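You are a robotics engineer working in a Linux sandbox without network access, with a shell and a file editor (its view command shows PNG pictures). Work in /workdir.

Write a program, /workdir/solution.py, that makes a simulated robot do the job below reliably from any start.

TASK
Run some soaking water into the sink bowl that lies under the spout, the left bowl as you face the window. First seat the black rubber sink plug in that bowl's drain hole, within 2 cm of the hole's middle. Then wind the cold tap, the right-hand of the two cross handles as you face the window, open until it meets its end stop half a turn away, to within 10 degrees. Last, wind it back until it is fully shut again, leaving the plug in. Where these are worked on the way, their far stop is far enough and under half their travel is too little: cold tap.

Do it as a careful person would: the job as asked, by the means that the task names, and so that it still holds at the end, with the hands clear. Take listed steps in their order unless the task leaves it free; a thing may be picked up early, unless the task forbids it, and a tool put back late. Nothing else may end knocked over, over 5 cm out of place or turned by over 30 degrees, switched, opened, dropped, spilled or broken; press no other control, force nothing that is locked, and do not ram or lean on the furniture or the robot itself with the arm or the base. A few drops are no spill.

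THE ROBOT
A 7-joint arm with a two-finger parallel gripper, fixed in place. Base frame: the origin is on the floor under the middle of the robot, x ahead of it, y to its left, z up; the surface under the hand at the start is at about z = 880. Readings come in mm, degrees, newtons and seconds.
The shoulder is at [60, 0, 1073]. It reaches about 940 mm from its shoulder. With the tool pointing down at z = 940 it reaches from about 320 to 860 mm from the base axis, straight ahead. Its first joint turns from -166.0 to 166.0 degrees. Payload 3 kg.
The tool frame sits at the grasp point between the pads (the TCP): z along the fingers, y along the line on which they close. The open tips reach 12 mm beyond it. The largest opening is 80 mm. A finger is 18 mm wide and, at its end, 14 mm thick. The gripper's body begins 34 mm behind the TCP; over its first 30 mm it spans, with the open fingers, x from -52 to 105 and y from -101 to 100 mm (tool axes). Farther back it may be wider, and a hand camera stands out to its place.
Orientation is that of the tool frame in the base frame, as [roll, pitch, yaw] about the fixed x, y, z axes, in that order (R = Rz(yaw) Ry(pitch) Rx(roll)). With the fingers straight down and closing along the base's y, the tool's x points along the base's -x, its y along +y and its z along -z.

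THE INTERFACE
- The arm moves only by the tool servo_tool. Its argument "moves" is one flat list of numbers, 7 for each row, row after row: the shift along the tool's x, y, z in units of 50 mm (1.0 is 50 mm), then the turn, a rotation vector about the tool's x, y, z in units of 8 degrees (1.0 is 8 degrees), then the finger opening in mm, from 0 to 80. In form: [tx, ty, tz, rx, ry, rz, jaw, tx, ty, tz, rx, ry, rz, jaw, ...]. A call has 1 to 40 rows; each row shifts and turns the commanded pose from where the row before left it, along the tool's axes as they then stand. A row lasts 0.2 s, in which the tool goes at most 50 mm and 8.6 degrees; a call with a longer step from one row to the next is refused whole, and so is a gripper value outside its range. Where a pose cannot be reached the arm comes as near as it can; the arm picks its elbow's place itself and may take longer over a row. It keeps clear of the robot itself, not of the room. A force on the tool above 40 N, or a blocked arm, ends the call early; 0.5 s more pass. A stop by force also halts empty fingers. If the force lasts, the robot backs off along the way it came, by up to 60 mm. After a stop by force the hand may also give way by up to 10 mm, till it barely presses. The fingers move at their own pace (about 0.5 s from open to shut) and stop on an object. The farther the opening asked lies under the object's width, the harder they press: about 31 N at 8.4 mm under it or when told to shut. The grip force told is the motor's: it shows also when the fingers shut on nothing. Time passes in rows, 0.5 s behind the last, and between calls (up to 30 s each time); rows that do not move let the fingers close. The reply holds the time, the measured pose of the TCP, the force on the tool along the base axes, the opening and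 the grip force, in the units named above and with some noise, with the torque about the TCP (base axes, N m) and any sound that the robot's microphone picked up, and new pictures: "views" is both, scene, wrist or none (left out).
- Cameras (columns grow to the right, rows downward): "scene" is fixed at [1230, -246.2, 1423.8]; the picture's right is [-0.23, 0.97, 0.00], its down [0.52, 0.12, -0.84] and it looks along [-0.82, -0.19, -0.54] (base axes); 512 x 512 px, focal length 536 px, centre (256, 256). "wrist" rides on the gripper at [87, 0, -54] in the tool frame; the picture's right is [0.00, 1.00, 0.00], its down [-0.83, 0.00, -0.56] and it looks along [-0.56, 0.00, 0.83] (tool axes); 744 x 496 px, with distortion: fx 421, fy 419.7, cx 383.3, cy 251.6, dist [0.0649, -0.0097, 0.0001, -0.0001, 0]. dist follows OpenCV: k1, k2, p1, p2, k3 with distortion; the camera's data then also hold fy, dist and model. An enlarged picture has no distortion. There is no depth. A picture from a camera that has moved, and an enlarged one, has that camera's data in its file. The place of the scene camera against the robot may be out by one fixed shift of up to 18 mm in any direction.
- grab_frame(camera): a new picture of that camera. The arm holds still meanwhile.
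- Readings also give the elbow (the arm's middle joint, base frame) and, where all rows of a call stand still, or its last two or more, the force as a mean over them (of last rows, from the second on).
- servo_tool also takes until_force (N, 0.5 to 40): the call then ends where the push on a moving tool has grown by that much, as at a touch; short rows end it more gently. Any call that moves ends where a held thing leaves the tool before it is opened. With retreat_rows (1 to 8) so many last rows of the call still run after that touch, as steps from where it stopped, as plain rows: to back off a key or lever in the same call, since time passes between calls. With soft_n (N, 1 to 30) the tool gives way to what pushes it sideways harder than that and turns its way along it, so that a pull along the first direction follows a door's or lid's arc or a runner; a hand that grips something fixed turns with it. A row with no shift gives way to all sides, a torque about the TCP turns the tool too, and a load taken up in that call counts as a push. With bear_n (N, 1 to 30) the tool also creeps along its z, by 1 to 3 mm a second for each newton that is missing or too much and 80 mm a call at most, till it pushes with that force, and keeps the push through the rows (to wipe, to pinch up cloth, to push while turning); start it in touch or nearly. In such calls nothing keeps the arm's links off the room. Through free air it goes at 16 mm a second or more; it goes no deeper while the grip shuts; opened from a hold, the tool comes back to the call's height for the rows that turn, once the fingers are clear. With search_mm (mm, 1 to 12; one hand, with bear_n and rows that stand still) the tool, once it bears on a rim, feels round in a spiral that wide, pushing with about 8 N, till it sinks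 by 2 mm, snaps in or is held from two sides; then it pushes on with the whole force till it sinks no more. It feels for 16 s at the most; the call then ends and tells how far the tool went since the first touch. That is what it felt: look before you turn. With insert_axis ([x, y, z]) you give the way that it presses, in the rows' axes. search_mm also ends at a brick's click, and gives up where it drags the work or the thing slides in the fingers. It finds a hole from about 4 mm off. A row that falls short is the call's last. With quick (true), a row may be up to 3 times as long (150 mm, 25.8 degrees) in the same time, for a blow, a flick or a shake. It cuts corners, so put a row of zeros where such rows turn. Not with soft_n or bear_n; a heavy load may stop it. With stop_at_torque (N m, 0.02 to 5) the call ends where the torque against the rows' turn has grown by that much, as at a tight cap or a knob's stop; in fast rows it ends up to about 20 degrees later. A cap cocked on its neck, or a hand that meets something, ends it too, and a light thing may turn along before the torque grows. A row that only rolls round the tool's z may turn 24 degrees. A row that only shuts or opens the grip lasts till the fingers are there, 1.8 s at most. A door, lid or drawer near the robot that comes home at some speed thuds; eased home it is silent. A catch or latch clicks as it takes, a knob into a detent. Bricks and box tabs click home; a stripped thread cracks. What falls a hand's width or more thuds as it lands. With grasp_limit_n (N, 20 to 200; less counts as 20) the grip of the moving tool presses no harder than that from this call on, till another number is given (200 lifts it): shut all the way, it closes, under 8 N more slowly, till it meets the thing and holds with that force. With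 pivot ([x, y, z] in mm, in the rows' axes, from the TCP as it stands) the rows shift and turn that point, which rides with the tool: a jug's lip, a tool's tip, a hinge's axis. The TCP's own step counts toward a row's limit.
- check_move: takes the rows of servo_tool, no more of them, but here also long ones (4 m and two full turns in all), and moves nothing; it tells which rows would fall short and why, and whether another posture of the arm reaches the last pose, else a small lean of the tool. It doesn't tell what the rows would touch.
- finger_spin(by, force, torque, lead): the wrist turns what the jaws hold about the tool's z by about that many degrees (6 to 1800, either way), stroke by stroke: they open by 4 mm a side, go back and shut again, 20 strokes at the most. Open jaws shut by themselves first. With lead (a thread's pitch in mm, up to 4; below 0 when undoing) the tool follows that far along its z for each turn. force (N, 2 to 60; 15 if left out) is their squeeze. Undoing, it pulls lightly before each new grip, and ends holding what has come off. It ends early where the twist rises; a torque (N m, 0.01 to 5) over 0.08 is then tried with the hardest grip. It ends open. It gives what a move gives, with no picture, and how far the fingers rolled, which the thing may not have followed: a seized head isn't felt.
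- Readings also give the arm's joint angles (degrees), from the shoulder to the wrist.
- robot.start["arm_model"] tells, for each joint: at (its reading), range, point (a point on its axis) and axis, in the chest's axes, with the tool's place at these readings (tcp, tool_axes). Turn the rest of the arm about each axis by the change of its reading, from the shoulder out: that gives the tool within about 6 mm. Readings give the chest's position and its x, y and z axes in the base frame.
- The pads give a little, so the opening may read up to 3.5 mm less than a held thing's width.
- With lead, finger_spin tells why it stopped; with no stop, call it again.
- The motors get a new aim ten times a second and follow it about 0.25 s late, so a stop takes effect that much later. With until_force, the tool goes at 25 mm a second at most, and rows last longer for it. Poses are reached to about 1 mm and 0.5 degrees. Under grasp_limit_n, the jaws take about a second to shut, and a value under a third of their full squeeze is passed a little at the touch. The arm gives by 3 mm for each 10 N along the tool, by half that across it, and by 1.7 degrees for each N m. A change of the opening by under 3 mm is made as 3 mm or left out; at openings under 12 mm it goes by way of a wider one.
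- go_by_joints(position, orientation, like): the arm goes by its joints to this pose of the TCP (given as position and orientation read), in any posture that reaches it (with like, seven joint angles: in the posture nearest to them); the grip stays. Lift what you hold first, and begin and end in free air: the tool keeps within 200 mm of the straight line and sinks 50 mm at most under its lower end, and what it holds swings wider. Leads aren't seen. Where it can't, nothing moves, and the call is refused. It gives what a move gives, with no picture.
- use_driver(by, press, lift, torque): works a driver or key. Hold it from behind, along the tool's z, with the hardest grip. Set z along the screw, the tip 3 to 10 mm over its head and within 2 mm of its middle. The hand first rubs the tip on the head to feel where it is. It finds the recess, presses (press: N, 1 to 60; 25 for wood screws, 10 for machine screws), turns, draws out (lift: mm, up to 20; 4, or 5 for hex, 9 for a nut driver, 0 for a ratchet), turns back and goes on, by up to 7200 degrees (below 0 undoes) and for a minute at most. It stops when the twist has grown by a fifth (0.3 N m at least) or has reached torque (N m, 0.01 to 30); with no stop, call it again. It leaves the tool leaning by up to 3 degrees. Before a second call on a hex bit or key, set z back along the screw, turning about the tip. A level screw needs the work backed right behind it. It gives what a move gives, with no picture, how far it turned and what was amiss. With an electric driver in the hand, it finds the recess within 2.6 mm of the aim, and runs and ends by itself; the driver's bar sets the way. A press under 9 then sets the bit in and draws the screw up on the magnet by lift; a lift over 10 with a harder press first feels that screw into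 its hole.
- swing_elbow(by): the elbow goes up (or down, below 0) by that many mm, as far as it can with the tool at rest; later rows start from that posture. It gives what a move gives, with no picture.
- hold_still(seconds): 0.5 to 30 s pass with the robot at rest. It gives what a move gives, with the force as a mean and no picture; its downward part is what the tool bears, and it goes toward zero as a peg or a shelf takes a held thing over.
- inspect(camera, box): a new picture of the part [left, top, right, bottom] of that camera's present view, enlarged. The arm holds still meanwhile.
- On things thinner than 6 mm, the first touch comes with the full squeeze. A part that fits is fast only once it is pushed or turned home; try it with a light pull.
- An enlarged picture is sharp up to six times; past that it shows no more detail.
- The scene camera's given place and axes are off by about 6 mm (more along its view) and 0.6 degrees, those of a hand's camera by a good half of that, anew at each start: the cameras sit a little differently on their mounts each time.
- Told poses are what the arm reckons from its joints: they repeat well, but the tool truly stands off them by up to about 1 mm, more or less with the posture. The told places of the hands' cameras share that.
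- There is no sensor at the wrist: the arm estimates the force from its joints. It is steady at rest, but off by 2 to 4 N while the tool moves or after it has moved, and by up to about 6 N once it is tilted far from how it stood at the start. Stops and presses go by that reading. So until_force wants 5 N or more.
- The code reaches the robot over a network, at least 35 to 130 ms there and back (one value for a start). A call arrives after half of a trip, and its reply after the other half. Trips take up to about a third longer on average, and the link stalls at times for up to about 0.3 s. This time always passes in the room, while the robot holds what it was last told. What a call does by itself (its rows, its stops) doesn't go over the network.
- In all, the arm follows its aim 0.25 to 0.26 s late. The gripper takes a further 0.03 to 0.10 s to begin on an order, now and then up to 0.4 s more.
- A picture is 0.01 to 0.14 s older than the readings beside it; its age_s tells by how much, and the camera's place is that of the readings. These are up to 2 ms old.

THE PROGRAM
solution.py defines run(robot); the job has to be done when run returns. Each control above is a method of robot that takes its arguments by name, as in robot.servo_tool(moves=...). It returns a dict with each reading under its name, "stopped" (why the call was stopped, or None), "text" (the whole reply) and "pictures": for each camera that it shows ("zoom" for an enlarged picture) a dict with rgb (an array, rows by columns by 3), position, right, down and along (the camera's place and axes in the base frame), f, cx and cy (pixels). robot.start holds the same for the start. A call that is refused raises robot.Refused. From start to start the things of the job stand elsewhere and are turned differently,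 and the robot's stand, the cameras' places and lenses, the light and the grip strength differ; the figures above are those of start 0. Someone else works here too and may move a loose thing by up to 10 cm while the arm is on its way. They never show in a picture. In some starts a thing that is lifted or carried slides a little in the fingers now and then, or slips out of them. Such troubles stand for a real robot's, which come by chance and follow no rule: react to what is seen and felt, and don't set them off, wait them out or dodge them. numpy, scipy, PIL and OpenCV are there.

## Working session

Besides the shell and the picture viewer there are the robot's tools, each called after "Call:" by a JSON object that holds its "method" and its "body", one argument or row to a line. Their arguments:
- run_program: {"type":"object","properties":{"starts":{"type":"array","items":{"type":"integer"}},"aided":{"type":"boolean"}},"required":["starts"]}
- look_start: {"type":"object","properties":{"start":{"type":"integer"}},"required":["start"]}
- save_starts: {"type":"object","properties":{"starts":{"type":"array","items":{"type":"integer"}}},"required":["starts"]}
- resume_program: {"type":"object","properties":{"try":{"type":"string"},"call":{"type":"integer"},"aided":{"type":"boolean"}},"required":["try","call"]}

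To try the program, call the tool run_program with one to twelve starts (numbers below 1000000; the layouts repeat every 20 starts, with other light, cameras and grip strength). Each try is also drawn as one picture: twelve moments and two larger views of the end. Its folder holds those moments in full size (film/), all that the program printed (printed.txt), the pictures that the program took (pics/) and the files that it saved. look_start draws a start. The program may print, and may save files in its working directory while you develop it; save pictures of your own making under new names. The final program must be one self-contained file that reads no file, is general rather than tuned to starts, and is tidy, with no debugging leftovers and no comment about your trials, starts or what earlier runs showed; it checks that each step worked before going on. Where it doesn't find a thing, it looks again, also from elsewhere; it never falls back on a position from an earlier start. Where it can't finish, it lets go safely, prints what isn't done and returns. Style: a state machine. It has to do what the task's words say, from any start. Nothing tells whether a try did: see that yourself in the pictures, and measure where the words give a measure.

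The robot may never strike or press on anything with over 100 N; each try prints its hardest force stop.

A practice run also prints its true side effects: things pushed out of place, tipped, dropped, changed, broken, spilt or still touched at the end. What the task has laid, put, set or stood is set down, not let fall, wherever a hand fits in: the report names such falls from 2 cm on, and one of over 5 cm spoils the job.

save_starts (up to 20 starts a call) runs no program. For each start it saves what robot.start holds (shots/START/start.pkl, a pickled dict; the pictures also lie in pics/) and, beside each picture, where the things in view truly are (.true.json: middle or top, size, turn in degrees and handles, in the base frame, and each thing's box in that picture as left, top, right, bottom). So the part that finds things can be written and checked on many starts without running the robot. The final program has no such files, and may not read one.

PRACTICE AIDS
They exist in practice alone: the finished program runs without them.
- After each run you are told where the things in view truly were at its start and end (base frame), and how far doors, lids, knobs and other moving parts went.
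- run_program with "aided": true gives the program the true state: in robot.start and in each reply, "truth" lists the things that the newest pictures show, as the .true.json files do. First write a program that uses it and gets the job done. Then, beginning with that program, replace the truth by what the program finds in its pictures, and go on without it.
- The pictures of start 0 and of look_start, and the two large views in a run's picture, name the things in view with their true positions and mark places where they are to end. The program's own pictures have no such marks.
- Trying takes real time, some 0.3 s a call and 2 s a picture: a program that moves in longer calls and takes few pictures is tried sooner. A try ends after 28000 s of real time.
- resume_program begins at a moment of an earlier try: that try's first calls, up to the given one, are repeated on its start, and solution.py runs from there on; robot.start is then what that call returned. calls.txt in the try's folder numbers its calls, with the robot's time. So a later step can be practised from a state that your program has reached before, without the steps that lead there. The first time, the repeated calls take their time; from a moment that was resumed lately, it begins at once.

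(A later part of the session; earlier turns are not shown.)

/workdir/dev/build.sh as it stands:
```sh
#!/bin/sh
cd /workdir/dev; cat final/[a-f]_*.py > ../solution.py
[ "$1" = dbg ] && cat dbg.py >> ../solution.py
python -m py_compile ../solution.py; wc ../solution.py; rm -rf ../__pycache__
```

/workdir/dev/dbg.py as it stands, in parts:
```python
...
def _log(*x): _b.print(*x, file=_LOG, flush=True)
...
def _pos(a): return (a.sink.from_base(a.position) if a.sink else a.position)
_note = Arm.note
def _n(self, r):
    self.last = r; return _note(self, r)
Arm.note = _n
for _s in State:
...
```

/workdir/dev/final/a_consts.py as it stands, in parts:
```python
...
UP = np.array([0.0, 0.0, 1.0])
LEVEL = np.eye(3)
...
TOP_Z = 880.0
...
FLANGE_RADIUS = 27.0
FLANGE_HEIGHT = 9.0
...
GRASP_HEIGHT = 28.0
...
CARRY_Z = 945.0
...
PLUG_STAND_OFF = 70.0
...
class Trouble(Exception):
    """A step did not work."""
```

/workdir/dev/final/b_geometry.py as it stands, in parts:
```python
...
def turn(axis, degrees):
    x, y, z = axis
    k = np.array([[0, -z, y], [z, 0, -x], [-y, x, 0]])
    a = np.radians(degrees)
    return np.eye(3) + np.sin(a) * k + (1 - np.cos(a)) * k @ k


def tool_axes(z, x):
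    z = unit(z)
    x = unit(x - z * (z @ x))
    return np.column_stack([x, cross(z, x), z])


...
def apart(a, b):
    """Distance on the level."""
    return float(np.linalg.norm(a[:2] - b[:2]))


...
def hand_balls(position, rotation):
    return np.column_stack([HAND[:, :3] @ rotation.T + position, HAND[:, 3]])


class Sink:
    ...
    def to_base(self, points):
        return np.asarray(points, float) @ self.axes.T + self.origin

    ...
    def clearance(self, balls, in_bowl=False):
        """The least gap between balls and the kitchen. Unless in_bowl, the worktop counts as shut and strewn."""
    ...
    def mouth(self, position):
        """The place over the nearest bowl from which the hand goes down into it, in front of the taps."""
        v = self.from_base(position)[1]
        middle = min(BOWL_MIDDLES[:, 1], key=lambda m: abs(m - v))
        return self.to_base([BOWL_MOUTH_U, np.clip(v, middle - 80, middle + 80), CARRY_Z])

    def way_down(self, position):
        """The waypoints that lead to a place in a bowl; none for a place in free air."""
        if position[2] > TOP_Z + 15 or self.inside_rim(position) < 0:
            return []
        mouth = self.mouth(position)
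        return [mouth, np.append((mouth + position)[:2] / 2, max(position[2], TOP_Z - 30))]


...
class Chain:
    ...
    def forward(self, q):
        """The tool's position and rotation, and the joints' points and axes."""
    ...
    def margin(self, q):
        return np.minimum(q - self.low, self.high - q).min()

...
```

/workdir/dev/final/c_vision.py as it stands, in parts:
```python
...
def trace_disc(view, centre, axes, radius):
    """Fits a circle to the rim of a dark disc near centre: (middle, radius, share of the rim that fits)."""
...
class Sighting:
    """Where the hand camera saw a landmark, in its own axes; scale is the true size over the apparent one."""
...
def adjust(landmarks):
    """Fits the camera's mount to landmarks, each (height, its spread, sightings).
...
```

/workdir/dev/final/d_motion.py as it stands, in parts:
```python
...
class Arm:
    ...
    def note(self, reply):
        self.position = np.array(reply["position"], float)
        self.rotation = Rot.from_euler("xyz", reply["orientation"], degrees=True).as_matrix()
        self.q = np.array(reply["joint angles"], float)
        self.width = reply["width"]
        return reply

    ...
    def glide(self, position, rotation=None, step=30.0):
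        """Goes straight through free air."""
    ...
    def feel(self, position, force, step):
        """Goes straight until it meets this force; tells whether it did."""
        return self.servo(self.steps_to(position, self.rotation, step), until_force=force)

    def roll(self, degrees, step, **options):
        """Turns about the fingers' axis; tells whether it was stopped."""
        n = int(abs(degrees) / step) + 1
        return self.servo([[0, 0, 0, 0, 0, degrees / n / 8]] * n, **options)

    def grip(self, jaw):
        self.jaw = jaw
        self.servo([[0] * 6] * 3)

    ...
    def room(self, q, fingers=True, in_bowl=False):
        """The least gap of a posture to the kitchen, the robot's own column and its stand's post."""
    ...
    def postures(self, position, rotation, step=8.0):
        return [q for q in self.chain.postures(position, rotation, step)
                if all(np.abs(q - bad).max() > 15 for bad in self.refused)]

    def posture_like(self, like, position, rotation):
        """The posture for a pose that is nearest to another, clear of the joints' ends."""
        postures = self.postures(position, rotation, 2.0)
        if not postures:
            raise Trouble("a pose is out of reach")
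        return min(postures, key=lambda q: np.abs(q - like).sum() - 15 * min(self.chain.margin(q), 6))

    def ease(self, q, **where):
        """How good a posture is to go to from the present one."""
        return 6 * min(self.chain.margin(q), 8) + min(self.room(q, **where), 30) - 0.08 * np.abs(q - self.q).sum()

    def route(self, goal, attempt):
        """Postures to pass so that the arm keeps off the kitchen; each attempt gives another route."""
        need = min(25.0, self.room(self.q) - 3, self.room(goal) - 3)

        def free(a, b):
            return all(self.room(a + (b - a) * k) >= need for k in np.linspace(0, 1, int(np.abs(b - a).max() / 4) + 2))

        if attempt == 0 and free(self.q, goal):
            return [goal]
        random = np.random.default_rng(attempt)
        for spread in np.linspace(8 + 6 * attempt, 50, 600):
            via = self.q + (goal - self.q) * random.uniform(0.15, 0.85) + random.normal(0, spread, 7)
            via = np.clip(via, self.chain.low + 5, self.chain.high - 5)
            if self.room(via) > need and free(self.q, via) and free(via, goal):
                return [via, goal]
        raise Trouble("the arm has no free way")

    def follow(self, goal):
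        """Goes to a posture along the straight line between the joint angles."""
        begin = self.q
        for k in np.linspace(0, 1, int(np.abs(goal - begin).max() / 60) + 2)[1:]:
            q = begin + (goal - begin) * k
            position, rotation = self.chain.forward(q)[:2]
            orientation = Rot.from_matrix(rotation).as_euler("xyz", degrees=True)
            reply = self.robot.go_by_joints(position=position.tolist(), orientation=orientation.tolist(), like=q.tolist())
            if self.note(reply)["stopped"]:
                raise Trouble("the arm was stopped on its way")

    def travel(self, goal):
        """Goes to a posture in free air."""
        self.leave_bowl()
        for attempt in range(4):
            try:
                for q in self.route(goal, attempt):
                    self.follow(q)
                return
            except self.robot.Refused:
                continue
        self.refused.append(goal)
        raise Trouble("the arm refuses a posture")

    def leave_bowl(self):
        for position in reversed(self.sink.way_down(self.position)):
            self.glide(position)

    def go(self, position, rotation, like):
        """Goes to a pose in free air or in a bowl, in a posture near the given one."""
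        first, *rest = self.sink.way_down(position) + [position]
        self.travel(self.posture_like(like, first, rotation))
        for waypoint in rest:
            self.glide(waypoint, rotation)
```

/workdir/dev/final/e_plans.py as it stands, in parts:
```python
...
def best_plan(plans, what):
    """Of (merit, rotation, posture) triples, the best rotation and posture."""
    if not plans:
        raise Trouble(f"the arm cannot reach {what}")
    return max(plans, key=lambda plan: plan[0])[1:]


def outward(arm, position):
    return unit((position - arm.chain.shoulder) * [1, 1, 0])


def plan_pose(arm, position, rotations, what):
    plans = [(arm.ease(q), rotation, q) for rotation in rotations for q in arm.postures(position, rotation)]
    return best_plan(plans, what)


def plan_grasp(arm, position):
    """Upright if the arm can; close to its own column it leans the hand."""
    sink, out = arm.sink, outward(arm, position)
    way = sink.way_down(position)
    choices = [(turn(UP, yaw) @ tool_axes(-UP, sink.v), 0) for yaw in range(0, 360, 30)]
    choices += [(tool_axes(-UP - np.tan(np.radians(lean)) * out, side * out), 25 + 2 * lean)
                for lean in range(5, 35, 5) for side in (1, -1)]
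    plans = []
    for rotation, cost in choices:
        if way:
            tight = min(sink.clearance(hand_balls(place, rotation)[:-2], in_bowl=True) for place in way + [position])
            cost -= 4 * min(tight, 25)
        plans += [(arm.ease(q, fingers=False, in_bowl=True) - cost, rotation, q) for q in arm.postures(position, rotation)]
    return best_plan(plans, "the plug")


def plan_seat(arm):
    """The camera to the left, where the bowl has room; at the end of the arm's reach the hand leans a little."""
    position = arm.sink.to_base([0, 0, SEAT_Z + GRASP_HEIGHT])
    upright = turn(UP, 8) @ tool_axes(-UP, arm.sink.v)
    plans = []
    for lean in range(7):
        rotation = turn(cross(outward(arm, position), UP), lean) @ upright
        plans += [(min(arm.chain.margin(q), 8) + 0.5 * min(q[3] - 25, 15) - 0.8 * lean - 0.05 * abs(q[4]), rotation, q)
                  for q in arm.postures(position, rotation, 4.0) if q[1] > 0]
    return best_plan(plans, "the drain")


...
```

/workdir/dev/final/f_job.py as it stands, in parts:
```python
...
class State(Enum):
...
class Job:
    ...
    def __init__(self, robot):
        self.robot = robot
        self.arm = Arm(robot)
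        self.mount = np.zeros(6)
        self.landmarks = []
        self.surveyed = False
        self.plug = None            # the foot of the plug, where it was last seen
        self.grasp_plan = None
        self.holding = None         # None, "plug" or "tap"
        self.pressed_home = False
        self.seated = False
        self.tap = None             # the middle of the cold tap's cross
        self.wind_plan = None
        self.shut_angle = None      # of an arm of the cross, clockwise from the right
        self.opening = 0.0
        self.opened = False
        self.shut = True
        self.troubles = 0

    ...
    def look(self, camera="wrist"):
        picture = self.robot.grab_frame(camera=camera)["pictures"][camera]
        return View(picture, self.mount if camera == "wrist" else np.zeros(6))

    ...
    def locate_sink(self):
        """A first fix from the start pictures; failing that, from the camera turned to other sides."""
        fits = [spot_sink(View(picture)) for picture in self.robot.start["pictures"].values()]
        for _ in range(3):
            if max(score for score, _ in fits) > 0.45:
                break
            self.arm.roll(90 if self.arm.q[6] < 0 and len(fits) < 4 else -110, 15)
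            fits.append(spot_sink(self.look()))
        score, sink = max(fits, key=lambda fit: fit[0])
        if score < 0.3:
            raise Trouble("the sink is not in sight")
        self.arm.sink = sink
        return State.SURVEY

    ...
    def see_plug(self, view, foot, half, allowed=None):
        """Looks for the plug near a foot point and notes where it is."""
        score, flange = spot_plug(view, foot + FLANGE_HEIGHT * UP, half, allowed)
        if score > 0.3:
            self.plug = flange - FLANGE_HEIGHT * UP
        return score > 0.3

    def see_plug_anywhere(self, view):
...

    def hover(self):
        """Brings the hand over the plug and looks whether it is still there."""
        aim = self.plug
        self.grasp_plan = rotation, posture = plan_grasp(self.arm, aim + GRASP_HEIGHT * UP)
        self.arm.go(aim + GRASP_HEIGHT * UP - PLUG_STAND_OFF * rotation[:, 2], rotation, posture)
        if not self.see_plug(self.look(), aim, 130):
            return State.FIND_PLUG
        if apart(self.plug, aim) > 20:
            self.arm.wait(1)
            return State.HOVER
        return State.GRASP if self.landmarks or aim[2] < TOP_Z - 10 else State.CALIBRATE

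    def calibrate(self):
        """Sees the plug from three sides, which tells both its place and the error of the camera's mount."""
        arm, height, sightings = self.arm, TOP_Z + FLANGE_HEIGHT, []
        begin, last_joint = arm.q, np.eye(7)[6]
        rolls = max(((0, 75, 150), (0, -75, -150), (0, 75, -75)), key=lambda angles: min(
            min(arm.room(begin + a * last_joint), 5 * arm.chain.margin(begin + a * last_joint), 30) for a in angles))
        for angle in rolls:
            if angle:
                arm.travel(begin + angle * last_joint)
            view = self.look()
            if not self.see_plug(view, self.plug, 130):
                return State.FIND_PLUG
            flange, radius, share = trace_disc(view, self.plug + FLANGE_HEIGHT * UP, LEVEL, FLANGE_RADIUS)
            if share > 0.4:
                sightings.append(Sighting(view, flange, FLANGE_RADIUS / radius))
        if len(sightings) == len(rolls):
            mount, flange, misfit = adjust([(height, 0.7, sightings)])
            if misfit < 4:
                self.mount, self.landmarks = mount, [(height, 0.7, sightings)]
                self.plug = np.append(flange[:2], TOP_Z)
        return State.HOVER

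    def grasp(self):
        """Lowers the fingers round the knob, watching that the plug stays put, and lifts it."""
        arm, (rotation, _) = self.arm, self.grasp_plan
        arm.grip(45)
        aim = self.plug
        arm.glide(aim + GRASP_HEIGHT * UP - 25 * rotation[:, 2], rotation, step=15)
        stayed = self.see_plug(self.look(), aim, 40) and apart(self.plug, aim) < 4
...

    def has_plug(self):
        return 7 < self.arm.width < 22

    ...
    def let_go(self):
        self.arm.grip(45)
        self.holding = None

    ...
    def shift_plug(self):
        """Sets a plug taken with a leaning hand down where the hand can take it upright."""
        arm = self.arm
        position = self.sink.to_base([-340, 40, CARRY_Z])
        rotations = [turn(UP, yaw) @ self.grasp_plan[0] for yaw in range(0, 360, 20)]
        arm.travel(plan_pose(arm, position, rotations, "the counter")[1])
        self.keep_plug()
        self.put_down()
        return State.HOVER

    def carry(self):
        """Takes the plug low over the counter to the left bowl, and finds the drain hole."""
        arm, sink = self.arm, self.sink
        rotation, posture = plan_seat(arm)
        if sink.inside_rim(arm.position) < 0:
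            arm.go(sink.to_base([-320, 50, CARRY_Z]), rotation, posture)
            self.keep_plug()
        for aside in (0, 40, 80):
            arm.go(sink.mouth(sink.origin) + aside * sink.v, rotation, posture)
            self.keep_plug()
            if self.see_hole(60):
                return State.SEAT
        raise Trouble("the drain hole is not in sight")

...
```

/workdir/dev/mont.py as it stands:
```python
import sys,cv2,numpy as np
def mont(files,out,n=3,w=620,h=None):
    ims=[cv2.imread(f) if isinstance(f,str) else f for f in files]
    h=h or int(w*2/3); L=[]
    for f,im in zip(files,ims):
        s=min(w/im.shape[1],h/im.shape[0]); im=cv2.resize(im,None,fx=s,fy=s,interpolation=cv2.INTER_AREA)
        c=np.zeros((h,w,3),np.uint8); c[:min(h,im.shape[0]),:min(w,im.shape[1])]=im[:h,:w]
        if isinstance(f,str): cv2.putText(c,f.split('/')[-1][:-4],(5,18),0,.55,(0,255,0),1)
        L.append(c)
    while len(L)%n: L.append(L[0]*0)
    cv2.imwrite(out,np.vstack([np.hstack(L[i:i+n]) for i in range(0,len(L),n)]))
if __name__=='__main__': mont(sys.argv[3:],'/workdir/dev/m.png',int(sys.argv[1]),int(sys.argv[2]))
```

```bash
cd /workdir/dev; cat > ed.py <<'E'
def sub(f,a,b):
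    s=open('/workdir/dev/final/'+f).read(); assert s.count(a)==1,(f,a,s.count(a)); open('/workdir/dev/final/'+f,'w').write(s.replace(a,b))
def block(f,start,end,new):
    s=open('/workdir/dev/final/'+f).read(); i=s.index(start); j=s.index(end,i+1) if end else len(s)
    open('/workdir/dev/final/'+f,'w').write(s[:i]+new+s[j:])
E
python - <<'E'
from ed import *
block('d_motion.py','    def route(','    def leave_bowl','''    def route(self, goal, attempt):
        """Postures to pass so that the arm keeps off the kitchen; each attempt gives another route."""
        ends = min(self.room(self.q), self.room(goal)) - 3

        def free(a, b, gap):
            steps = np.linspace(0, 1, int(np.abs(b - a).max() / 4) + 2)
            return all(self.room(a + (b - a) * k) >= min(gap, ends) for k in steps)

        if attempt == 0 and free(self.q, goal, 15):
            return [goal]
        random = np.random.default_rng(attempt)
        for spread in np.linspace(5 + 8 * attempt, 50, 600):
            via = self.q + (goal - self.q) * random.uniform(0.15, 0.85) + random.normal(0, spread, 7)
            via = np.clip(via, self.chain.low + 5, self.chain.high - 5)
            if free(via, via, 25) and free(self.q, via, 25) and free(via, goal, 25):
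                return [via, goal]
        raise Trouble("the arm has no free way")

    def between(self, goal, step):
        """Postures on the straight line from the present joint angles to others."""
        return np.linspace(self.q, goal, int(np.abs(goal - self.q).max() / step) + 2)[1:]

    def take_posture(self, q):
        position, rotation = self.chain.forward(q)[:2]
        orientation = Rot.from_matrix(rotation).as_euler("xyz", degrees=True)
        reply = self.robot.go_by_joints(position=position.tolist(), orientation=orientation.tolist(), like=q.tolist())
        if self.note(reply)["stopped"]:
            raise Trouble("the arm was stopped on its way")

    def travel(self, goal):
        """Goes to a posture in free air."""
        self.leave_bowl()
        for attempt in range(4):
            try:
                for corner in self.route(goal, attempt):
                    for q in self.between(corner, 60):
                        self.take_posture(q)
                return
            except self.robot.Refused:
                continue
        self.refused.append(goal)
        raise Trouble("the arm refuses a posture")

    def convey(self, goal):
        """Like travel, but as far as the arm can it keeps its load upright and low over the counter."""
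        self.leave_bowl()
        load_up = self.rotation.T @ UP
        for like in self.between(goal, 35)[:-1]:
            position, rotation = self.chain.forward(like)[:2]
            righting = Rot.align_vectors([UP], [rotation @ load_up])[0].as_matrix()
            try:
                q = self.posture_like(like, np.append(position[:2], CARRY_Z), righting @ rotation)
            except Trouble:
                continue
            if np.abs(q - like).max() < 30 and self.room(q) > 10:
                self.travel(q)
        self.travel(goal)

''')
block('d_motion.py','    def ease(','    def route(','''    def ease(self, q, other, **where):
        """How good a posture is in itself, and how near to another."""
        return 6 * min(self.chain.margin(q), 8) + min(self.room(q, **where), 30) - 0.08 * np.abs(q - other).sum()

''')
block('e_plans.py','def plan_pose','def plan_seat','''def plan_pose(arm, position, rotations, what):
    plans = [(arm.ease(q, arm.q), rotation, q) for rotation in rotations for q in arm.postures(position, rotation)]
    return best_plan(plans, what)


def plan_grasp(arm, position, failed):
    """Upright if the arm can, leaning close to its own column; turned much as at the drain, and not as failed before."""
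    sink, out = arm.sink, outward(arm, position)
    way, at_drain = sink.way_down(position), plan_seat(arm)[1]
    choices = [(turn(UP, yaw) @ tool_axes(-UP, sink.v), 0) for yaw in range(0, 360, 30)]
    choices += [(tool_axes(-UP - np.tan(np.radians(lean)) * out, side * out), 15 + 2 * lean)
                for lean in range(5, 35, 5) for side in (1, -1)]
    plans = []
    for rotation, cost in choices:
        cost += 12 * sum(rotation[:, 0] @ other[:, 0] > 0.8 for other in failed)
        if way:
            cost -= 4 * min(25, *[sink.clearance(hand_balls(at, rotation)[:-2], in_bowl=True) for at in way + [position]])
        plans += [(arm.ease(q, at_drain, fingers=False, in_bowl=True) - cost, rotation, q)
                  for q in arm.postures(position, rotation)]
    return best_plan(plans, "the plug")


''')
sub('f_job.py','''        for _ in range(3):
            if max(score for score, _ in fits) > 0.45:
                break
            self.arm.roll(90 if self.arm.q[6] < 0 and len(fits) < 4 else -110, 15)
''','''        way = 1 if self.arm.q[6] < 0 else -1
        for angle in (75, 75, -225):
            if max(score for score, _ in fits) > 0.45:
                break
            self.arm.roll(way * angle, 15)
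''')
sub('f_job.py','''        if score > 0.3:
            self.plug = flange - FLANGE_HEIGHT * UP
        return score > 0.3
''','''        seen = score > 0.37
        if seen:
            self.plug = flange - FLANGE_HEIGHT * UP
        return seen
''')
sub('f_job.py','''        self.grasp_plan = None
''','''        self.grasp_rotation = None
        self.failed_rotations = []
''')
block('f_job.py','    def hover(','    def has_plug','''    def hover(self):
        """Brings the hand over the plug and looks whether it is still there."""
        aim = self.plug
        rotation, posture = plan_grasp(self.arm, aim + GRASP_HEIGHT * UP, self.failed_rotations)
        self.grasp_rotation = rotation
        self.arm.go(aim + GRASP_HEIGHT * UP - PLUG_STAND_OFF * rotation[:, 2], rotation, posture)
        if not self.see_plug(self.look(), aim, 130):
            return self.try_again(State.FIND_PLUG)
        if apart(self.plug, aim) > 20:
            return State.HOVER
        return State.GRASP if self.landmarks or aim[2] < TOP_Z else State.CALIBRATE

    def try_again(self, state):
        """The next attempt at the plug comes from another side."""
        self.failed_rotations.append(self.grasp_rotation)
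        return state

    def calibrate(self):
        """Sees the plug from three sides, which tells both its place and the error of the camera's mount."""
        arm, sightings = self.arm, []
        fans = [[arm.q + angle * np.eye(7)[6] for angle in angles] for angles in ((-70, 70, 0), (140, 70, 0), (-140, -70, 0))]
        for q in max(fans, key=lambda fan: min(min(arm.room(q), 5 * arm.chain.margin(q), 25) for q in fan)):
            arm.travel(q)
            view = self.look()
            if not self.see_plug(view, self.plug, 130):
                return self.try_again(State.HOVER)
            flange, radius, share = trace_disc(view, self.plug + FLANGE_HEIGHT * UP, LEVEL, FLANGE_RADIUS)
            if share < 0.4:
                return self.try_again(State.HOVER)
            sightings.append(Sighting(view, flange, FLANGE_RADIUS / radius))
        landmarks = [(TOP_Z + FLANGE_HEIGHT, 0.7, sightings)]
        mount, flange, misfit = adjust(landmarks)
        if misfit > 4:
            return self.try_again(State.HOVER)
        self.mount, self.landmarks, self.plug = mount, landmarks, np.append(flange[:2], TOP_Z)
        return State.HOVER

    def grasp(self):
        """Lowers the fingers round the knob, watching that the plug stays put, and lifts it."""
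        arm, aim, rotation = self.arm, self.plug, self.grasp_rotation
        knob = aim + GRASP_HEIGHT * UP
        arm.grip(45)
        arm.glide(knob - 25 * rotation[:, 2], rotation, step=15)
        if self.see_plug(self.look(), aim, 40) and apart(self.plug, aim) < 4:
            if arm.feel(knob, 10, step=5):
                arm.glide(arm.position - 2 * rotation[:, 2])
            if arm.position[2] < knob[2] + 8:
                arm.grip(0)
                self.holding = "plug"
                arm.glide(arm.position + (CARRY_Z - TOP_Z - GRASP_HEIGHT) * UP, step=10)
                if self.has_plug():
                    return State.CARRY if rotation[2, 2] < -0.999 else State.SHIFT_PLUG
                self.let_go()
        arm.glide(knob - PLUG_STAND_OFF * rotation[:, 2], step=15)
        return self.try_again(State.HOVER)

''')
sub('f_job.py','''        rotations = [turn(UP, yaw) @ self.grasp_plan[0] for yaw in range(0, 360, 20)]
        arm.travel(plan_pose(arm, position, rotations, "the counter")[1])
''','''        rotations = [turn(UP, yaw) @ self.grasp_rotation for yaw in range(0, 360, 20)]
        arm.convey(plan_pose(arm, position, rotations, "the counter")[1])
''')
sub('f_job.py','''            arm.go(sink.to_base([-320, 50, CARRY_Z]), rotation, posture)
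''','''            arm.convey(arm.posture_like(posture, sink.to_base([-320, 50, CARRY_Z]), rotation))
''')
sub('f_job.py','''            arm.go(sink.mouth(sink.origin) + aside * sink.v, rotation, posture)
''','''            arm.convey(arm.posture_like(posture, sink.mouth(sink.origin) + aside * sink.v, rotation))
''')
E
./build.sh dbg
```

```text
 1112  6258 50422 ../solution.py
```

Call:
{"method": "run_program", "body": {
  "starts": [106,107,108,109,110,111,112,113,114,123,124]
}}

```text
start 106: the program ran to its end; ended at 149 s after 87 calls; force stops 0; side effects: none; picture: runs/009_start106/film.png
truly, at the start (base frame, mm): sink plug middle [319.0, -116.0, 895.0], turned -74.0 degrees; left bowl plug hole top [726.0, 112.0, 738.0], turned -90.0 degrees; cold tap middle [826.0, -118.0, 1049.0], turned to 0.0 degrees (shut 0.0, open 180.0)
truly, at the end (base frame, mm): sink plug middle [725.0, 112.0, 753.0], turned -7.0 degrees; left bowl plug hole top [726.0, 112.0, 738.0], turned -90.0 degrees; cold tap middle [826.0, -118.0, 1049.0], turned to -0.0 degrees (shut 0.0, open 180.0)
truly, parts that move: cold tap turns from 0 (shut) to 180 (open) degrees: 0 at the start, 0 to 180 on the way, -0 at the end; swivel spout turns from 0 (shut) to 104 (open) degrees: 0 at the start, 0 to 0 on the way, 0 at the end; hot tap turns from 0 (shut) to 180 (open) degrees: 0 at the start, 0 to 0 on the way, 0 at the end
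Done: the plug is seated, and the cold tap was opened to its stop and shut again.

start 107: the program ran to its end; ended at 129 s after 77 calls; force stops 0; side effects: none; picture: runs/009_start107/film.png
truly, at the start (base frame, mm): sink plug middle [532.0, -143.0, 895.0], turned 148.0 degrees; left bowl plug hole top [663.0, -434.0, 738.0], turned -135.0 degrees; cold tap middle [571.0, -667.0, 1049.0], turned to 0.0 degrees (shut 0.0, open 180.0)
truly, at the end (base frame, mm): sink plug middle [663.0, -434.0, 753.0], turned 126.0 degrees; left bowl plug hole top [663.0, -434.0, 738.0], turned -135.0 degrees; cold tap middle [571.0, -667.0, 1049.0], turned to 0.0 degrees (shut 0.0, open 180.0)
truly, parts that move: cold tap turns from 0 (shut) to 180 (open) degrees: 0 at the start, 0 to 0 on the way, 0 at the end; swivel spout turns from 0 (shut) to 104 (open) degrees: 0 at the start, 0 to 0 on the way, 0 at the end; hot tap turns from 0 (shut) to 180 (open) degrees: 0 at the start, 0 to 0 on the way, 0 at the end
Done: the plug is seated, and the cold tap was opened to its stop and shut again.

start 108: the program ran to its end; ended at 182 s after 111 calls; force stops 0; side effects: none; picture: runs/009_start108/film.png
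truly, at the start (base frame, mm): sink plug middle [290.0, -98.0, 895.0], turned 103.0 degrees; left bowl plug hole top [776.0, 62.0, 738.0], turned -90.0 degrees; cold tap middle [876.0, -168.0, 1049.0], turned to 0.0 degrees (shut 0.0, open 180.0)
truly, at the end (base frame, mm): sink plug middle [777.0, 64.0, 753.0], turned 143.0 degrees; left bowl plug hole top [776.0, 62.0, 738.0], turned -90.0 degrees; cold tap middle [876.0, -168.0, 1049.0], turned to 0.0 degrees (shut 0.0, open 180.0)
truly, parts that move: cold tap turns from 0 (shut) to 180 (open) degrees: 0 at the start, 0 to 180 on the way, 0 at the end; hot tap turns from 0 (shut) to 180 (open) degrees: 0 at the start, 0 to 0 on the way, 0 at the end; swivel spout turns from 0 (shut) to 104 (open) degrees: 0 at the start, 0 to 0 on the way, 0 at the end
SHIFT_PLUG: the arm was stopped on its way
Done: the plug is seated, and the cold tap was opened to its stop and shut again.

start 109: the program ran to its end; ended at 134 s after 80 calls; force stops 0; side effects: none; picture: runs/009_start109/film.png
truly, at the start (base frame, mm): sink plug middle [404.0, -36.0, 895.0], turned 42.0 degrees; left bowl plug hole top [726.0, 162.0, 738.0], turned -90.0 degrees; cold tap middle [825.0, -68.0, 1049.0], turned to 0.0 degrees (shut 0.0, open 180.0)
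truly, at the end (base frame, mm): sink plug middle [727.0, 162.0, 753.0], turned 50.0 degrees; left bowl plug hole top [726.0, 162.0, 738.0], turned -90.0 degrees; cold tap middle [825.0, -68.0, 1049.0], turned to 0.0 degrees (shut 0.0, open 180.0)
truly, parts that move: cold tap turns from 0 (shut) to 180 (open) degrees: 0 at the start, 0 to 180 on the way, 0 at the end; swivel spout turns from 0 (shut) to 104 (open) degrees: 0 at the start, 0 to 0 on the way, 0 at the end; hot tap turns from 0 (shut) to 180 (open) degrees: 0 at the start, 0 to 0 on the way, 0 at the end
Done: the plug is seated, and the cold tap was opened to its stop and shut again.

start 110: the program ran to its end; ended at 132 s after 80 calls; force stops 0; side effects: none; picture: runs/009_start110/film.png
truly, at the start (base frame, mm): sink plug middle [566.0, -119.0, 895.0], turned 0.0 degrees; left bowl plug hole top [699.0, -399.0, 738.0], turned -135.0 degrees; cold tap middle [606.0, -632.0, 1049.0], turned to 0.0 degrees (shut 0.0, open 180.0)
truly, at the end (base frame, mm): sink plug middle [699.0, -398.0, 753.0], turned -30.0 degrees; left bowl plug hole top [699.0, -399.0, 738.0], turned -135.0 degrees; cold tap middle [606.0, -632.0, 1049.0], turned to 0.0 degrees (shut 0.0, open 180.0)
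truly, parts that move: cold tap turns from 0 (shut) to 180 (open) degrees: 0 at the start, 0 to 180 on the way, 0 at the end; swivel spout turns from 0 (shut) to 104 (open) degrees: 0 at the start, 0 to 0 on the way, 0 at the end; hot tap turns from 0 (shut) to 180 (open) degrees: 0 at the start, 0 to 0 on the way, 0 at the end
Done: the plug is seated, and the cold tap was opened to its stop and shut again.

start 111: the program ran to its end; ended at 169 s after 96 calls; force stops 0; side effects: none; picture: runs/009_start111/film.png
truly, at the start (base frame, mm): sink plug middle [305.0, -123.0, 895.0], turned -70.0 degrees; left bowl plug hole top [726.0, 112.0, 738.0], turned -90.0 degrees; cold tap middle [825.0, -118.0, 1049.0], turned to 0.0 degrees (shut 0.0, open 180.0)
truly, at the end (base frame, mm): sink plug middle [727.0, 112.0, 753.0], turned -35.0 degrees; left bowl plug hole top [726.0, 112.0, 738.0], turned -90.0 degrees; cold tap middle [825.0, -118.0, 1049.0], turned to 0.0 degrees (shut 0.0, open 180.0)
truly, parts that move: cold tap turns from 0 (shut) to 180 (open) degrees: 0 at the start, 0 to 180 on the way, 0 at the end; hot tap turns from 0 (shut) to 180 (open) degrees: 0 at the start, 0 to 0 on the way, 0 at the end; swivel spout turns from 0 (shut) to 104 (open) degrees: 0 at the start, 0 to 0 on the way, 0 at the end
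Done: the plug is seated, and the cold tap was opened to its stop and shut again.

start 112: the program ran to its end; ended at 139 s after 82 calls; force stops 0; side effects: none; picture: runs/009_start112/film.png
truly, at the start (base frame, mm): sink plug middle [331.0, 139.0, 895.0], turned -84.0 degrees; left bowl plug hole top [576.0, 593.0, 738.0], turned -45.0 degrees; cold tap middle [809.0, 500.0, 1049.0], turned to 0.0 degrees (shut 0.0, open 180.0); swivel spout middle [694.0, 619.0, 1215.0], turned to 0.0 degrees (shut 0.0, open 104.0); hot tap middle [684.0, 625.0, 1036.0], turned to 0.0 degrees (shut 0.0, open 180.0)
truly, at the end (base frame, mm): sink plug middle [576.0, 594.0, 753.0], turned -106.0 degrees; left bowl plug hole top [576.0, 593.0, 738.0], turned -45.0 degrees; cold tap middle [809.0, 500.0, 1049.0], turned to 0.0 degrees (shut 0.0, open 180.0)
truly, parts that move: cold tap turns from 0 (shut) to 180 (open) degrees: 0 at the start, 0 to 0 on the way, 0 at the end; swivel spout turns from 0 (shut) to 104 (open) degrees: 0 at the start, 0 to 0 on the way, 0 at the end; hot tap turns from 0 (shut) to 180 (open) degrees: 0 at the start, 0 to 0 on the way, 0 at the end
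Done: the plug is seated, and the cold tap was opened to its stop and shut again.

start 113: the program ran to its end; ended at 134 s after 78 calls; force stops 0; side effects: none; picture: runs/009_start113/film.png
truly, at the start (base frame, mm): sink plug middle [286.0, -397.0, 895.0], turned -111.0 degrees; left bowl plug hole top [262.0, -776.0, 738.0], turned 180.0 degrees; cold tap middle [32.0, -876.0, 1049.0], turned to 0.0 degrees (shut 0.0, open 180.0); swivel spout middle [196.0, -878.0, 1215.0], turned to 0.0 degrees (shut 0.0, open 104.0)
truly, at the end (base frame, mm): sink plug middle [262.0, -778.0, 753.0], turned -134.0 degrees; left bowl plug hole top [262.0, -776.0, 738.0], turned 180.0 degrees; cold tap middle [32.0, -876.0, 1049.0], turned to 0.0 degrees (shut 0.0, open 180.0)
truly, parts that move: cold tap turns from 0 (shut) to 180 (open) degrees: 0 at the start, 0 to 180 on the way, 0 at the end; swivel spout turns from 0 (shut) to 104 (open) degrees: 0 at the start, 0 to 0 on the way, 0 at the end; hot tap turns from 0 (shut) to 180 (open) degrees: 0 at the start, 0 to 0 on the way, 0 at the end
Done: the plug is seated, and the cold tap was opened to its stop and shut again.

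start 114: the program ran to its end; ended at 160 s after 94 calls; force stops 0; side effects: none; picture: runs/009_start114/film.png
truly, at the start (base frame, mm): sink plug middle [270.0, -130.0, 895.0], turned -165.0 degrees; left bowl plug hole top [699.0, -328.0, 738.0], turned -135.0 degrees; cold tap middle [606.0, -561.0, 1049.0], turned to 0.0 degrees (shut 0.0, open 180.0); swivel spout middle [725.0, -446.0, 1215.0], turned to 0.0 degrees (shut 0.0, open 104.0)
truly, at the end (base frame, mm): sink plug middle [698.0, -327.0, 753.0], turned -167.0 degrees; left bowl plug hole top [699.0, -328.0, 738.0], turned -135.0 degrees; cold tap middle [606.0, -561.0, 1049.0], turned to 0.0 degrees (shut 0.0, open 180.0)
truly, parts that move: cold tap turns from 0 (shut) to 180 (open) degrees: 0 at the start, 0 to 0 on the way, 0 at the end; swivel spout turns from 0 (shut) to 104 (open) degrees: 0 at the start, 0 to 0 on the way, 0 at the end; hot tap turns from 0 (shut) to 180 (open) degrees: 0 at the start, 0 to 0 on the way, 0 at the end
Done: the plug is seated, and the cold tap was opened to its stop and shut again.

start 123: the program ran to its end; ended at 131 s after 77 calls; force stops 0; side effects: none; picture: runs/009_start123/film.png
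truly, at the start (base frame, mm): sink plug middle [197.0, -402.0, 895.0], turned -11.0 degrees; left bowl plug hole top [699.0, -328.0, 738.0], turned -135.0 degrees; cold tap middle [606.0, -561.0, 1049.0], turned to 0.0 degrees (shut 0.0, open 180.0); swivel spout middle [725.0, -446.0, 1215.0], turned to 0.0 degrees (shut 0.0, open 104.0); hot tap middle [731.0, -437.0, 1036.0], turned to 0.0 degrees (shut 0.0, open 180.0)
truly, at the end (base frame, mm): sink plug middle [698.0, -327.0, 753.0], turned 0.0 degrees; left bowl plug hole top [699.0, -328.0, 738.0], turned -135.0 degrees; cold tap middle [606.0, -561.0, 1049.0], turned to 0.0 degrees (shut 0.0, open 180.0)
truly, parts that move: cold tap turns from 0 (shut) to 180 (open) degrees: 0 at the start, 0 to 0 on the way, 0 at the end; swivel spout turns from 0 (shut) to 104 (open) degrees: 0 at the start, 0 to 0 on the way, 0 at the end; hot tap turns from 0 (shut) to 180 (open) degrees: 0 at the start, 0 to 0 on the way, 0 at the end
Done: the plug is seated, and the cold tap was opened to its stop and shut again.

start 124: the program ran to its end; ended at 138 s after 78 calls; force stops 0; side effects: none; picture: runs/009_start124/film.png
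truly, at the start (base frame, mm): sink plug middle [113.0, -380.0, 895.0], turned -23.0 degrees; left bowl plug hole top [212.0, -726.0, 738.0], turned 180.0 degrees; cold tap middle [-18.0, -826.0, 1049.0], turned to 0.0 degrees (shut 0.0, open 180.0); swivel spout middle [146.0, -828.0, 1215.0], turned to 0.0 degrees (shut 0.0, open 104.0); hot tap middle [158.0, -826.0, 1036.0], turned to 0.0 degrees (shut 0.0, open 180.0)
truly, at the end (base frame, mm): sink plug middle [211.0, -726.0, 753.0], turned -14.0 degrees; left bowl plug hole top [212.0, -726.0, 738.0], turned 180.0 degrees; cold tap middle [-18.0, -826.0, 1049.0], turned to 0.0 degrees (shut 0.0, open 180.0)
truly, parts that move: cold tap turns from 0 (shut) to 180 (open) degrees: 0 at the start, 0 to 180 on the way, 0 at the end; swivel spout turns from 0 (shut) to 104 (open) degrees: 0 at the start, 0 to 0 on the way, 0 at the end; hot tap turns from 0 (shut) to 180 (open) degrees: 0 at the start, 0 to 0 on the way, 0 at the end
Done: the plug is seated, and the cold tap was opened to its stop and shut again.
```

```bash
cd /workdir/runs; grep -v -E 'spot_|trace_' 009_start108/log.txt | head -32 | cut -c1-170; grep -n -i -E 'stop|block' 009_start108/calls.txt | head -5 | cut -c1-400; sed -n 22,34p 009_start108/calls.txt | cut -c1-260; grep -H 'wind ' 009_*/log.txt | grep -v plan | tr '\n' ' ' | sed 's/009_start//g; s/\/log.txt://g; s/  */ /g'
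```

```text
LOCATE_SINK -> SURVEY t 0.0 [-418.6  240.4 1260.7] w 80.0 q [ 41. -24.   2. 115.   1.  88.  44.]
SURVEY -> FIND_PLUG t 7.5 [-421.7 -144.5 1340.3] w 80.0 q [ 35. -41. -26. 109. -16. 115.  11.]
    grip 80 None [-421.5 -144.2 1340.3] F [-2.2, 0.2, 1.2] T [0.03, -0.07, 0.11] w 80.0 0.1
FIND_PLUG -> HOVER t 12.0 [-419.7 -125.1 1340.3] w 80.0 q [ 33. -40. -23. 110. -14. 114.  11.]
    plan_seat [  0.    0.  -57.3] [ 5. 54.  2. 81. -2. 44. 89.]
    plan_grasp [-13.8   5.5 -55.3] [ 43. -82. -78. 165. -65.  95.  51.]
HOVER -> CALIBRATE t 15.7 [-470.4 -174.4  975.2] w 80.0 q [ 46. -78. -66. 159. -52.  97.  49.]
    adjust [-3.2  1.6  2.9 -0.1 -0.1 -0. ] [289.2 -98.1 888.9] 0.9
CALIBRATE -> HOVER t 28.1 [-469.9 -174.2  975.5] w 80.0 q [ 46. -78. -65. 159. -52.  97.  50.]
    plan_seat [  0.    0.  -57.3] [ 5. 54.  2. 81. -2. 44. 89.]
    plan_grasp [-13.6   5.8 -55.3] [ 42. -82. -78. 165. -65.  95.  51.]
HOVER -> GRASP t 29.6 [-470.9 -181.6  975.2] w 80.0 q [ 45. -78. -66. 159. -52.  98.  50.]
    grip 45 None [-470.7 -181.3  975.2] F [-2.2, 0.1, 0.1] T [0.08, -0.04, -0.11] w 44.9 0.0
    feel  False [-487.8 -174.5  908.3] F [1.3, 0.5, 0.5] T [-0.01, 0.09, 0.23] w 44.9 0.0
    grip 0 None [-487.8 -174.4  908.3] F [0.6, 0.2, 0.1] T [0.01, 0.12, 0.2] w 12.9 28.2
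GRASP -> SHIFT_PLUG t 37.0 [-488.2 -174.3  945.5] w 12.9 q [ 41. -80. -70. 164. -56.  96.  49.]
    grip 45 None [-400.7 -105.9  945.7] F [-3.0, 0.3, 0.1] T [0.07, -0.17, 0.18] w 44.9 0.0
RECOVER -> FIND_PLUG t 40.8 [-400.7 -105.9  945.7] w 44.9 q [ 73. -81. -75. 152. -61.  98.  51.]
    grip 80 None [-400.7 -105.9  945.7] F [-2.9, 0.4, 0.1] T [0.05, -0.16, 0.18] w 80.0 0.1
FIND_PLUG -> HOVER t 44.2 [-420.3 -125.1 1340.2] w 80.0 q [ 74. -57. -35. 107. -29. 126.  37.]
    plan_seat [  0.    0.  -57.3] [ 5. 54.  2. 81. -2. 44. 89.]
    plan_grasp [  0.    0.  -57.3] [ 113.   64. -105.  166.   69.   68.   67.]
    via [ 113.   27. -102.  134.   27.   72.   51.] 0
HOVER -> HOVER t 52.2 [-413.1 -109.   977.7] w 80.0 q [ 112.   74. -117.  163.   60.   82.   68.]
    plan_seat [  0.    0.  -57.3] [ 5. 54.  2. 81. -2. 44. 89.]
    plan_grasp [ -9.3   3.5 -56.4] [ 45. -83. -78. 165. -69.  93.  51.]
    via [ 119.   -8. -102.  125.   67.   74.  106.] 0
HOVER -> GRASP t 62.3 [-456.5 -175.8  977. ] w 80.0 q [ 44. -76. -64. 160. -54.  92.  47.]
    grip 45 None [-456.4 -175.5  977. ] F [-1.6, 0.2, 0.3] T [0.06, -0.19, 0.01] w 44.9 0.1
    feel  False [-465.9 -168.1  908.9] F [-2.4, -1.0, 2.7] T [0.15, -0.11, -0.05] w 44.9 0.0
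    grip 0 None [-465.9 -168.   909. ] F [-1.9, -0.9, 2.2] T [0.16, -0.05, -0.03] w 13.3 27.6
GRASP -> SHIFT_PLUG t 69.6 [-466.9 -168.4  945.8] w 12.9 q [ 42. -76. -68. 165. -58.  88.  48.]
22 32.4 s grab_frame
23 34.2 s servo_tool
24 35.6 s servo_tool
25 37.0 s servo_tool
26 39.2 s go_by_joints
27 40.8 s servo_tool
28 42.1 s servo_tool
29 44.2 s go_by_joints
30 44.3 s grab_frame
31 48.1 s go_by_joints
32 50.1 s go_by_joints
33 52.2 s go_by_joints
34 52.2 s grab_frame
106 wind True 180.0 106 wind True -0.1 107 wind True 180.1 107 wind True -0.0 108 wind True 179.7 108 wind True -0.5 109 wind True 180.1 109 wind True -0.0 110 wind True 180.0 110 wind True -0.1 111 wind True 179.9 111 wind True -0.2 112 wind True 180.1 112 wind True 0.0 113 wind True 180.1 113 wind True 0.0 114 wind True 179.7 114 wind True -0.3 123 wind True 179.6 123 wind True -0.3 124 wind True 180.1 124 wind True -0.1 
```

```bash
cd /workdir/runs; L=""; for n in 107 112 114 123; do L="$L $(ls 009_start$n/pics/*scene.png | sed -n '2,3p') $(ls 009_start$n/pics/*wrist.png | tail -1)"; done; python ../dev/mont.py 3 600 $L
```

```text
(no output)
```

View /workdir/dev/m.png

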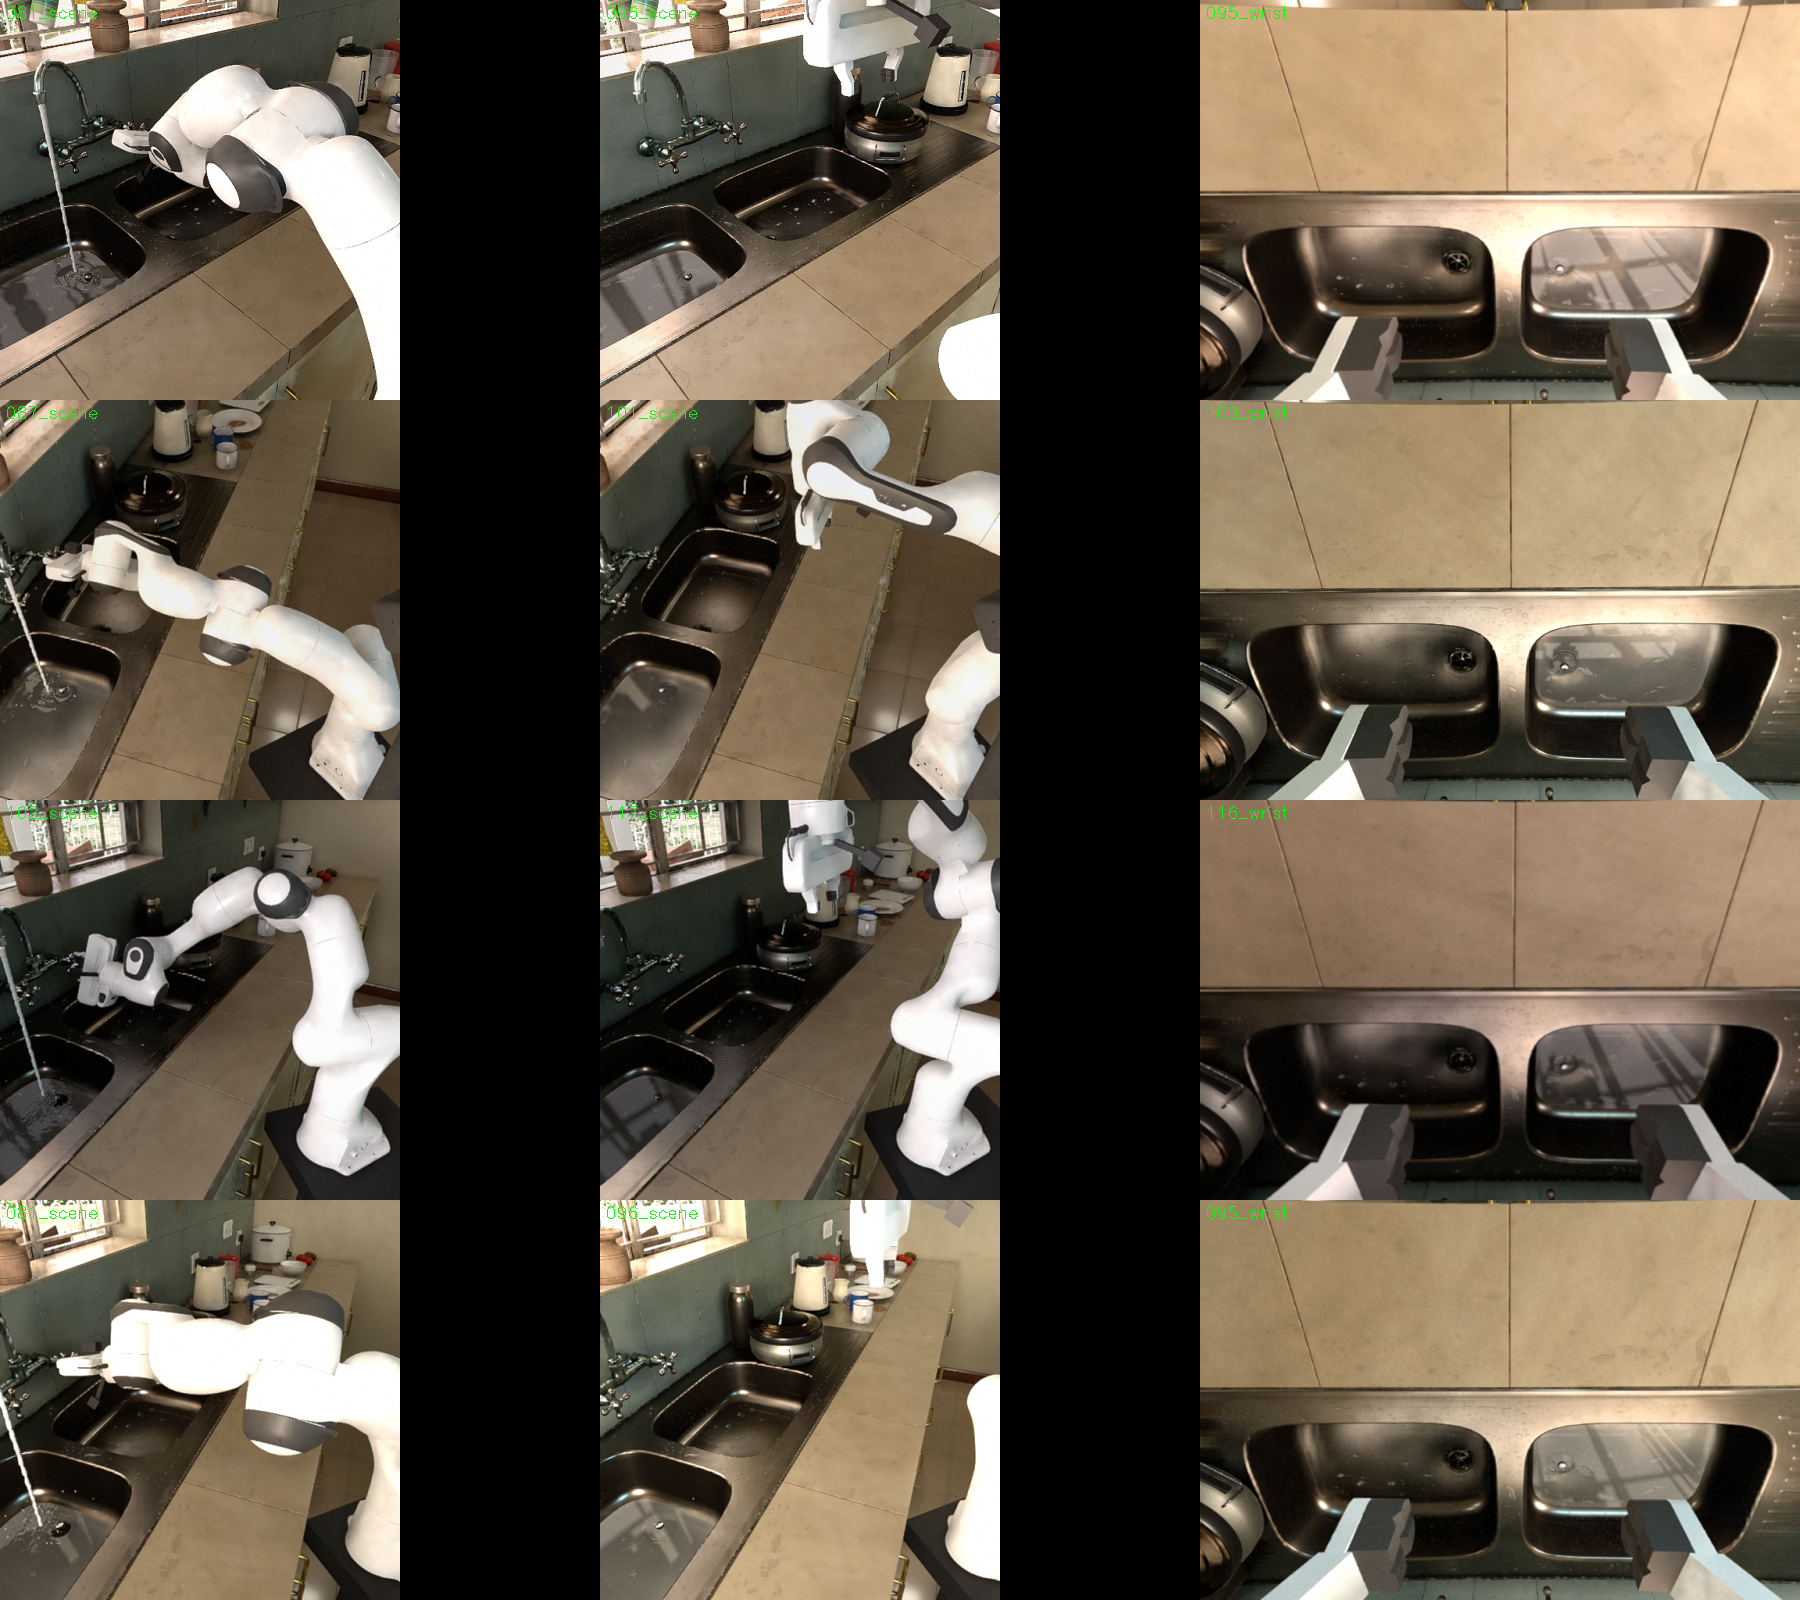

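```bash
cd /workdir/dev; python - <<'E'
from ed import *
block('d_motion.py','    def ease(','    def route(','''    def ease(self, q, **where):
        """How good a posture is in itself, and how near to the present one."""
        return 6 * min(self.chain.margin(q), 8) + min(self.room(q, **where), 30) - 0.05 * np.abs(q - self.q).sum()

''')
sub('e_plans.py','arm.ease(q, arm.q)','arm.ease(q)')
sub('e_plans.py','''        plans += [(arm.ease(q, at_drain, fingers=False, in_bowl=True) - cost, rotation, q)
''','''        plans += [(arm.ease(q, fingers=False, in_bowl=True) - 0.06 * np.abs(q - at_drain).sum() - cost, rotation, q)
''')
s=open('dbg.py').read()
s=s.replace("    self.last = r; return _note(self, r)\n","""    self.last = r; _note(self, r)
    if r.get('stopped') and 'as was asked' not in r['stopped'] and 'amount asked' not in r['stopped']: _log('!!! STOP', r['clock'], _pos(self), r['width'], r['stopped'])
    if 'sound' in r.get('text', ''): _log('!!! SOUND', r['clock'], [l for l in r['text'].split('\\n') if 'sound' in l])
    return r
""")
open('dbg.py','w').write(s)
E
./build.sh dbg
```

```text
 1115  6302 50738 ../solution.py
```

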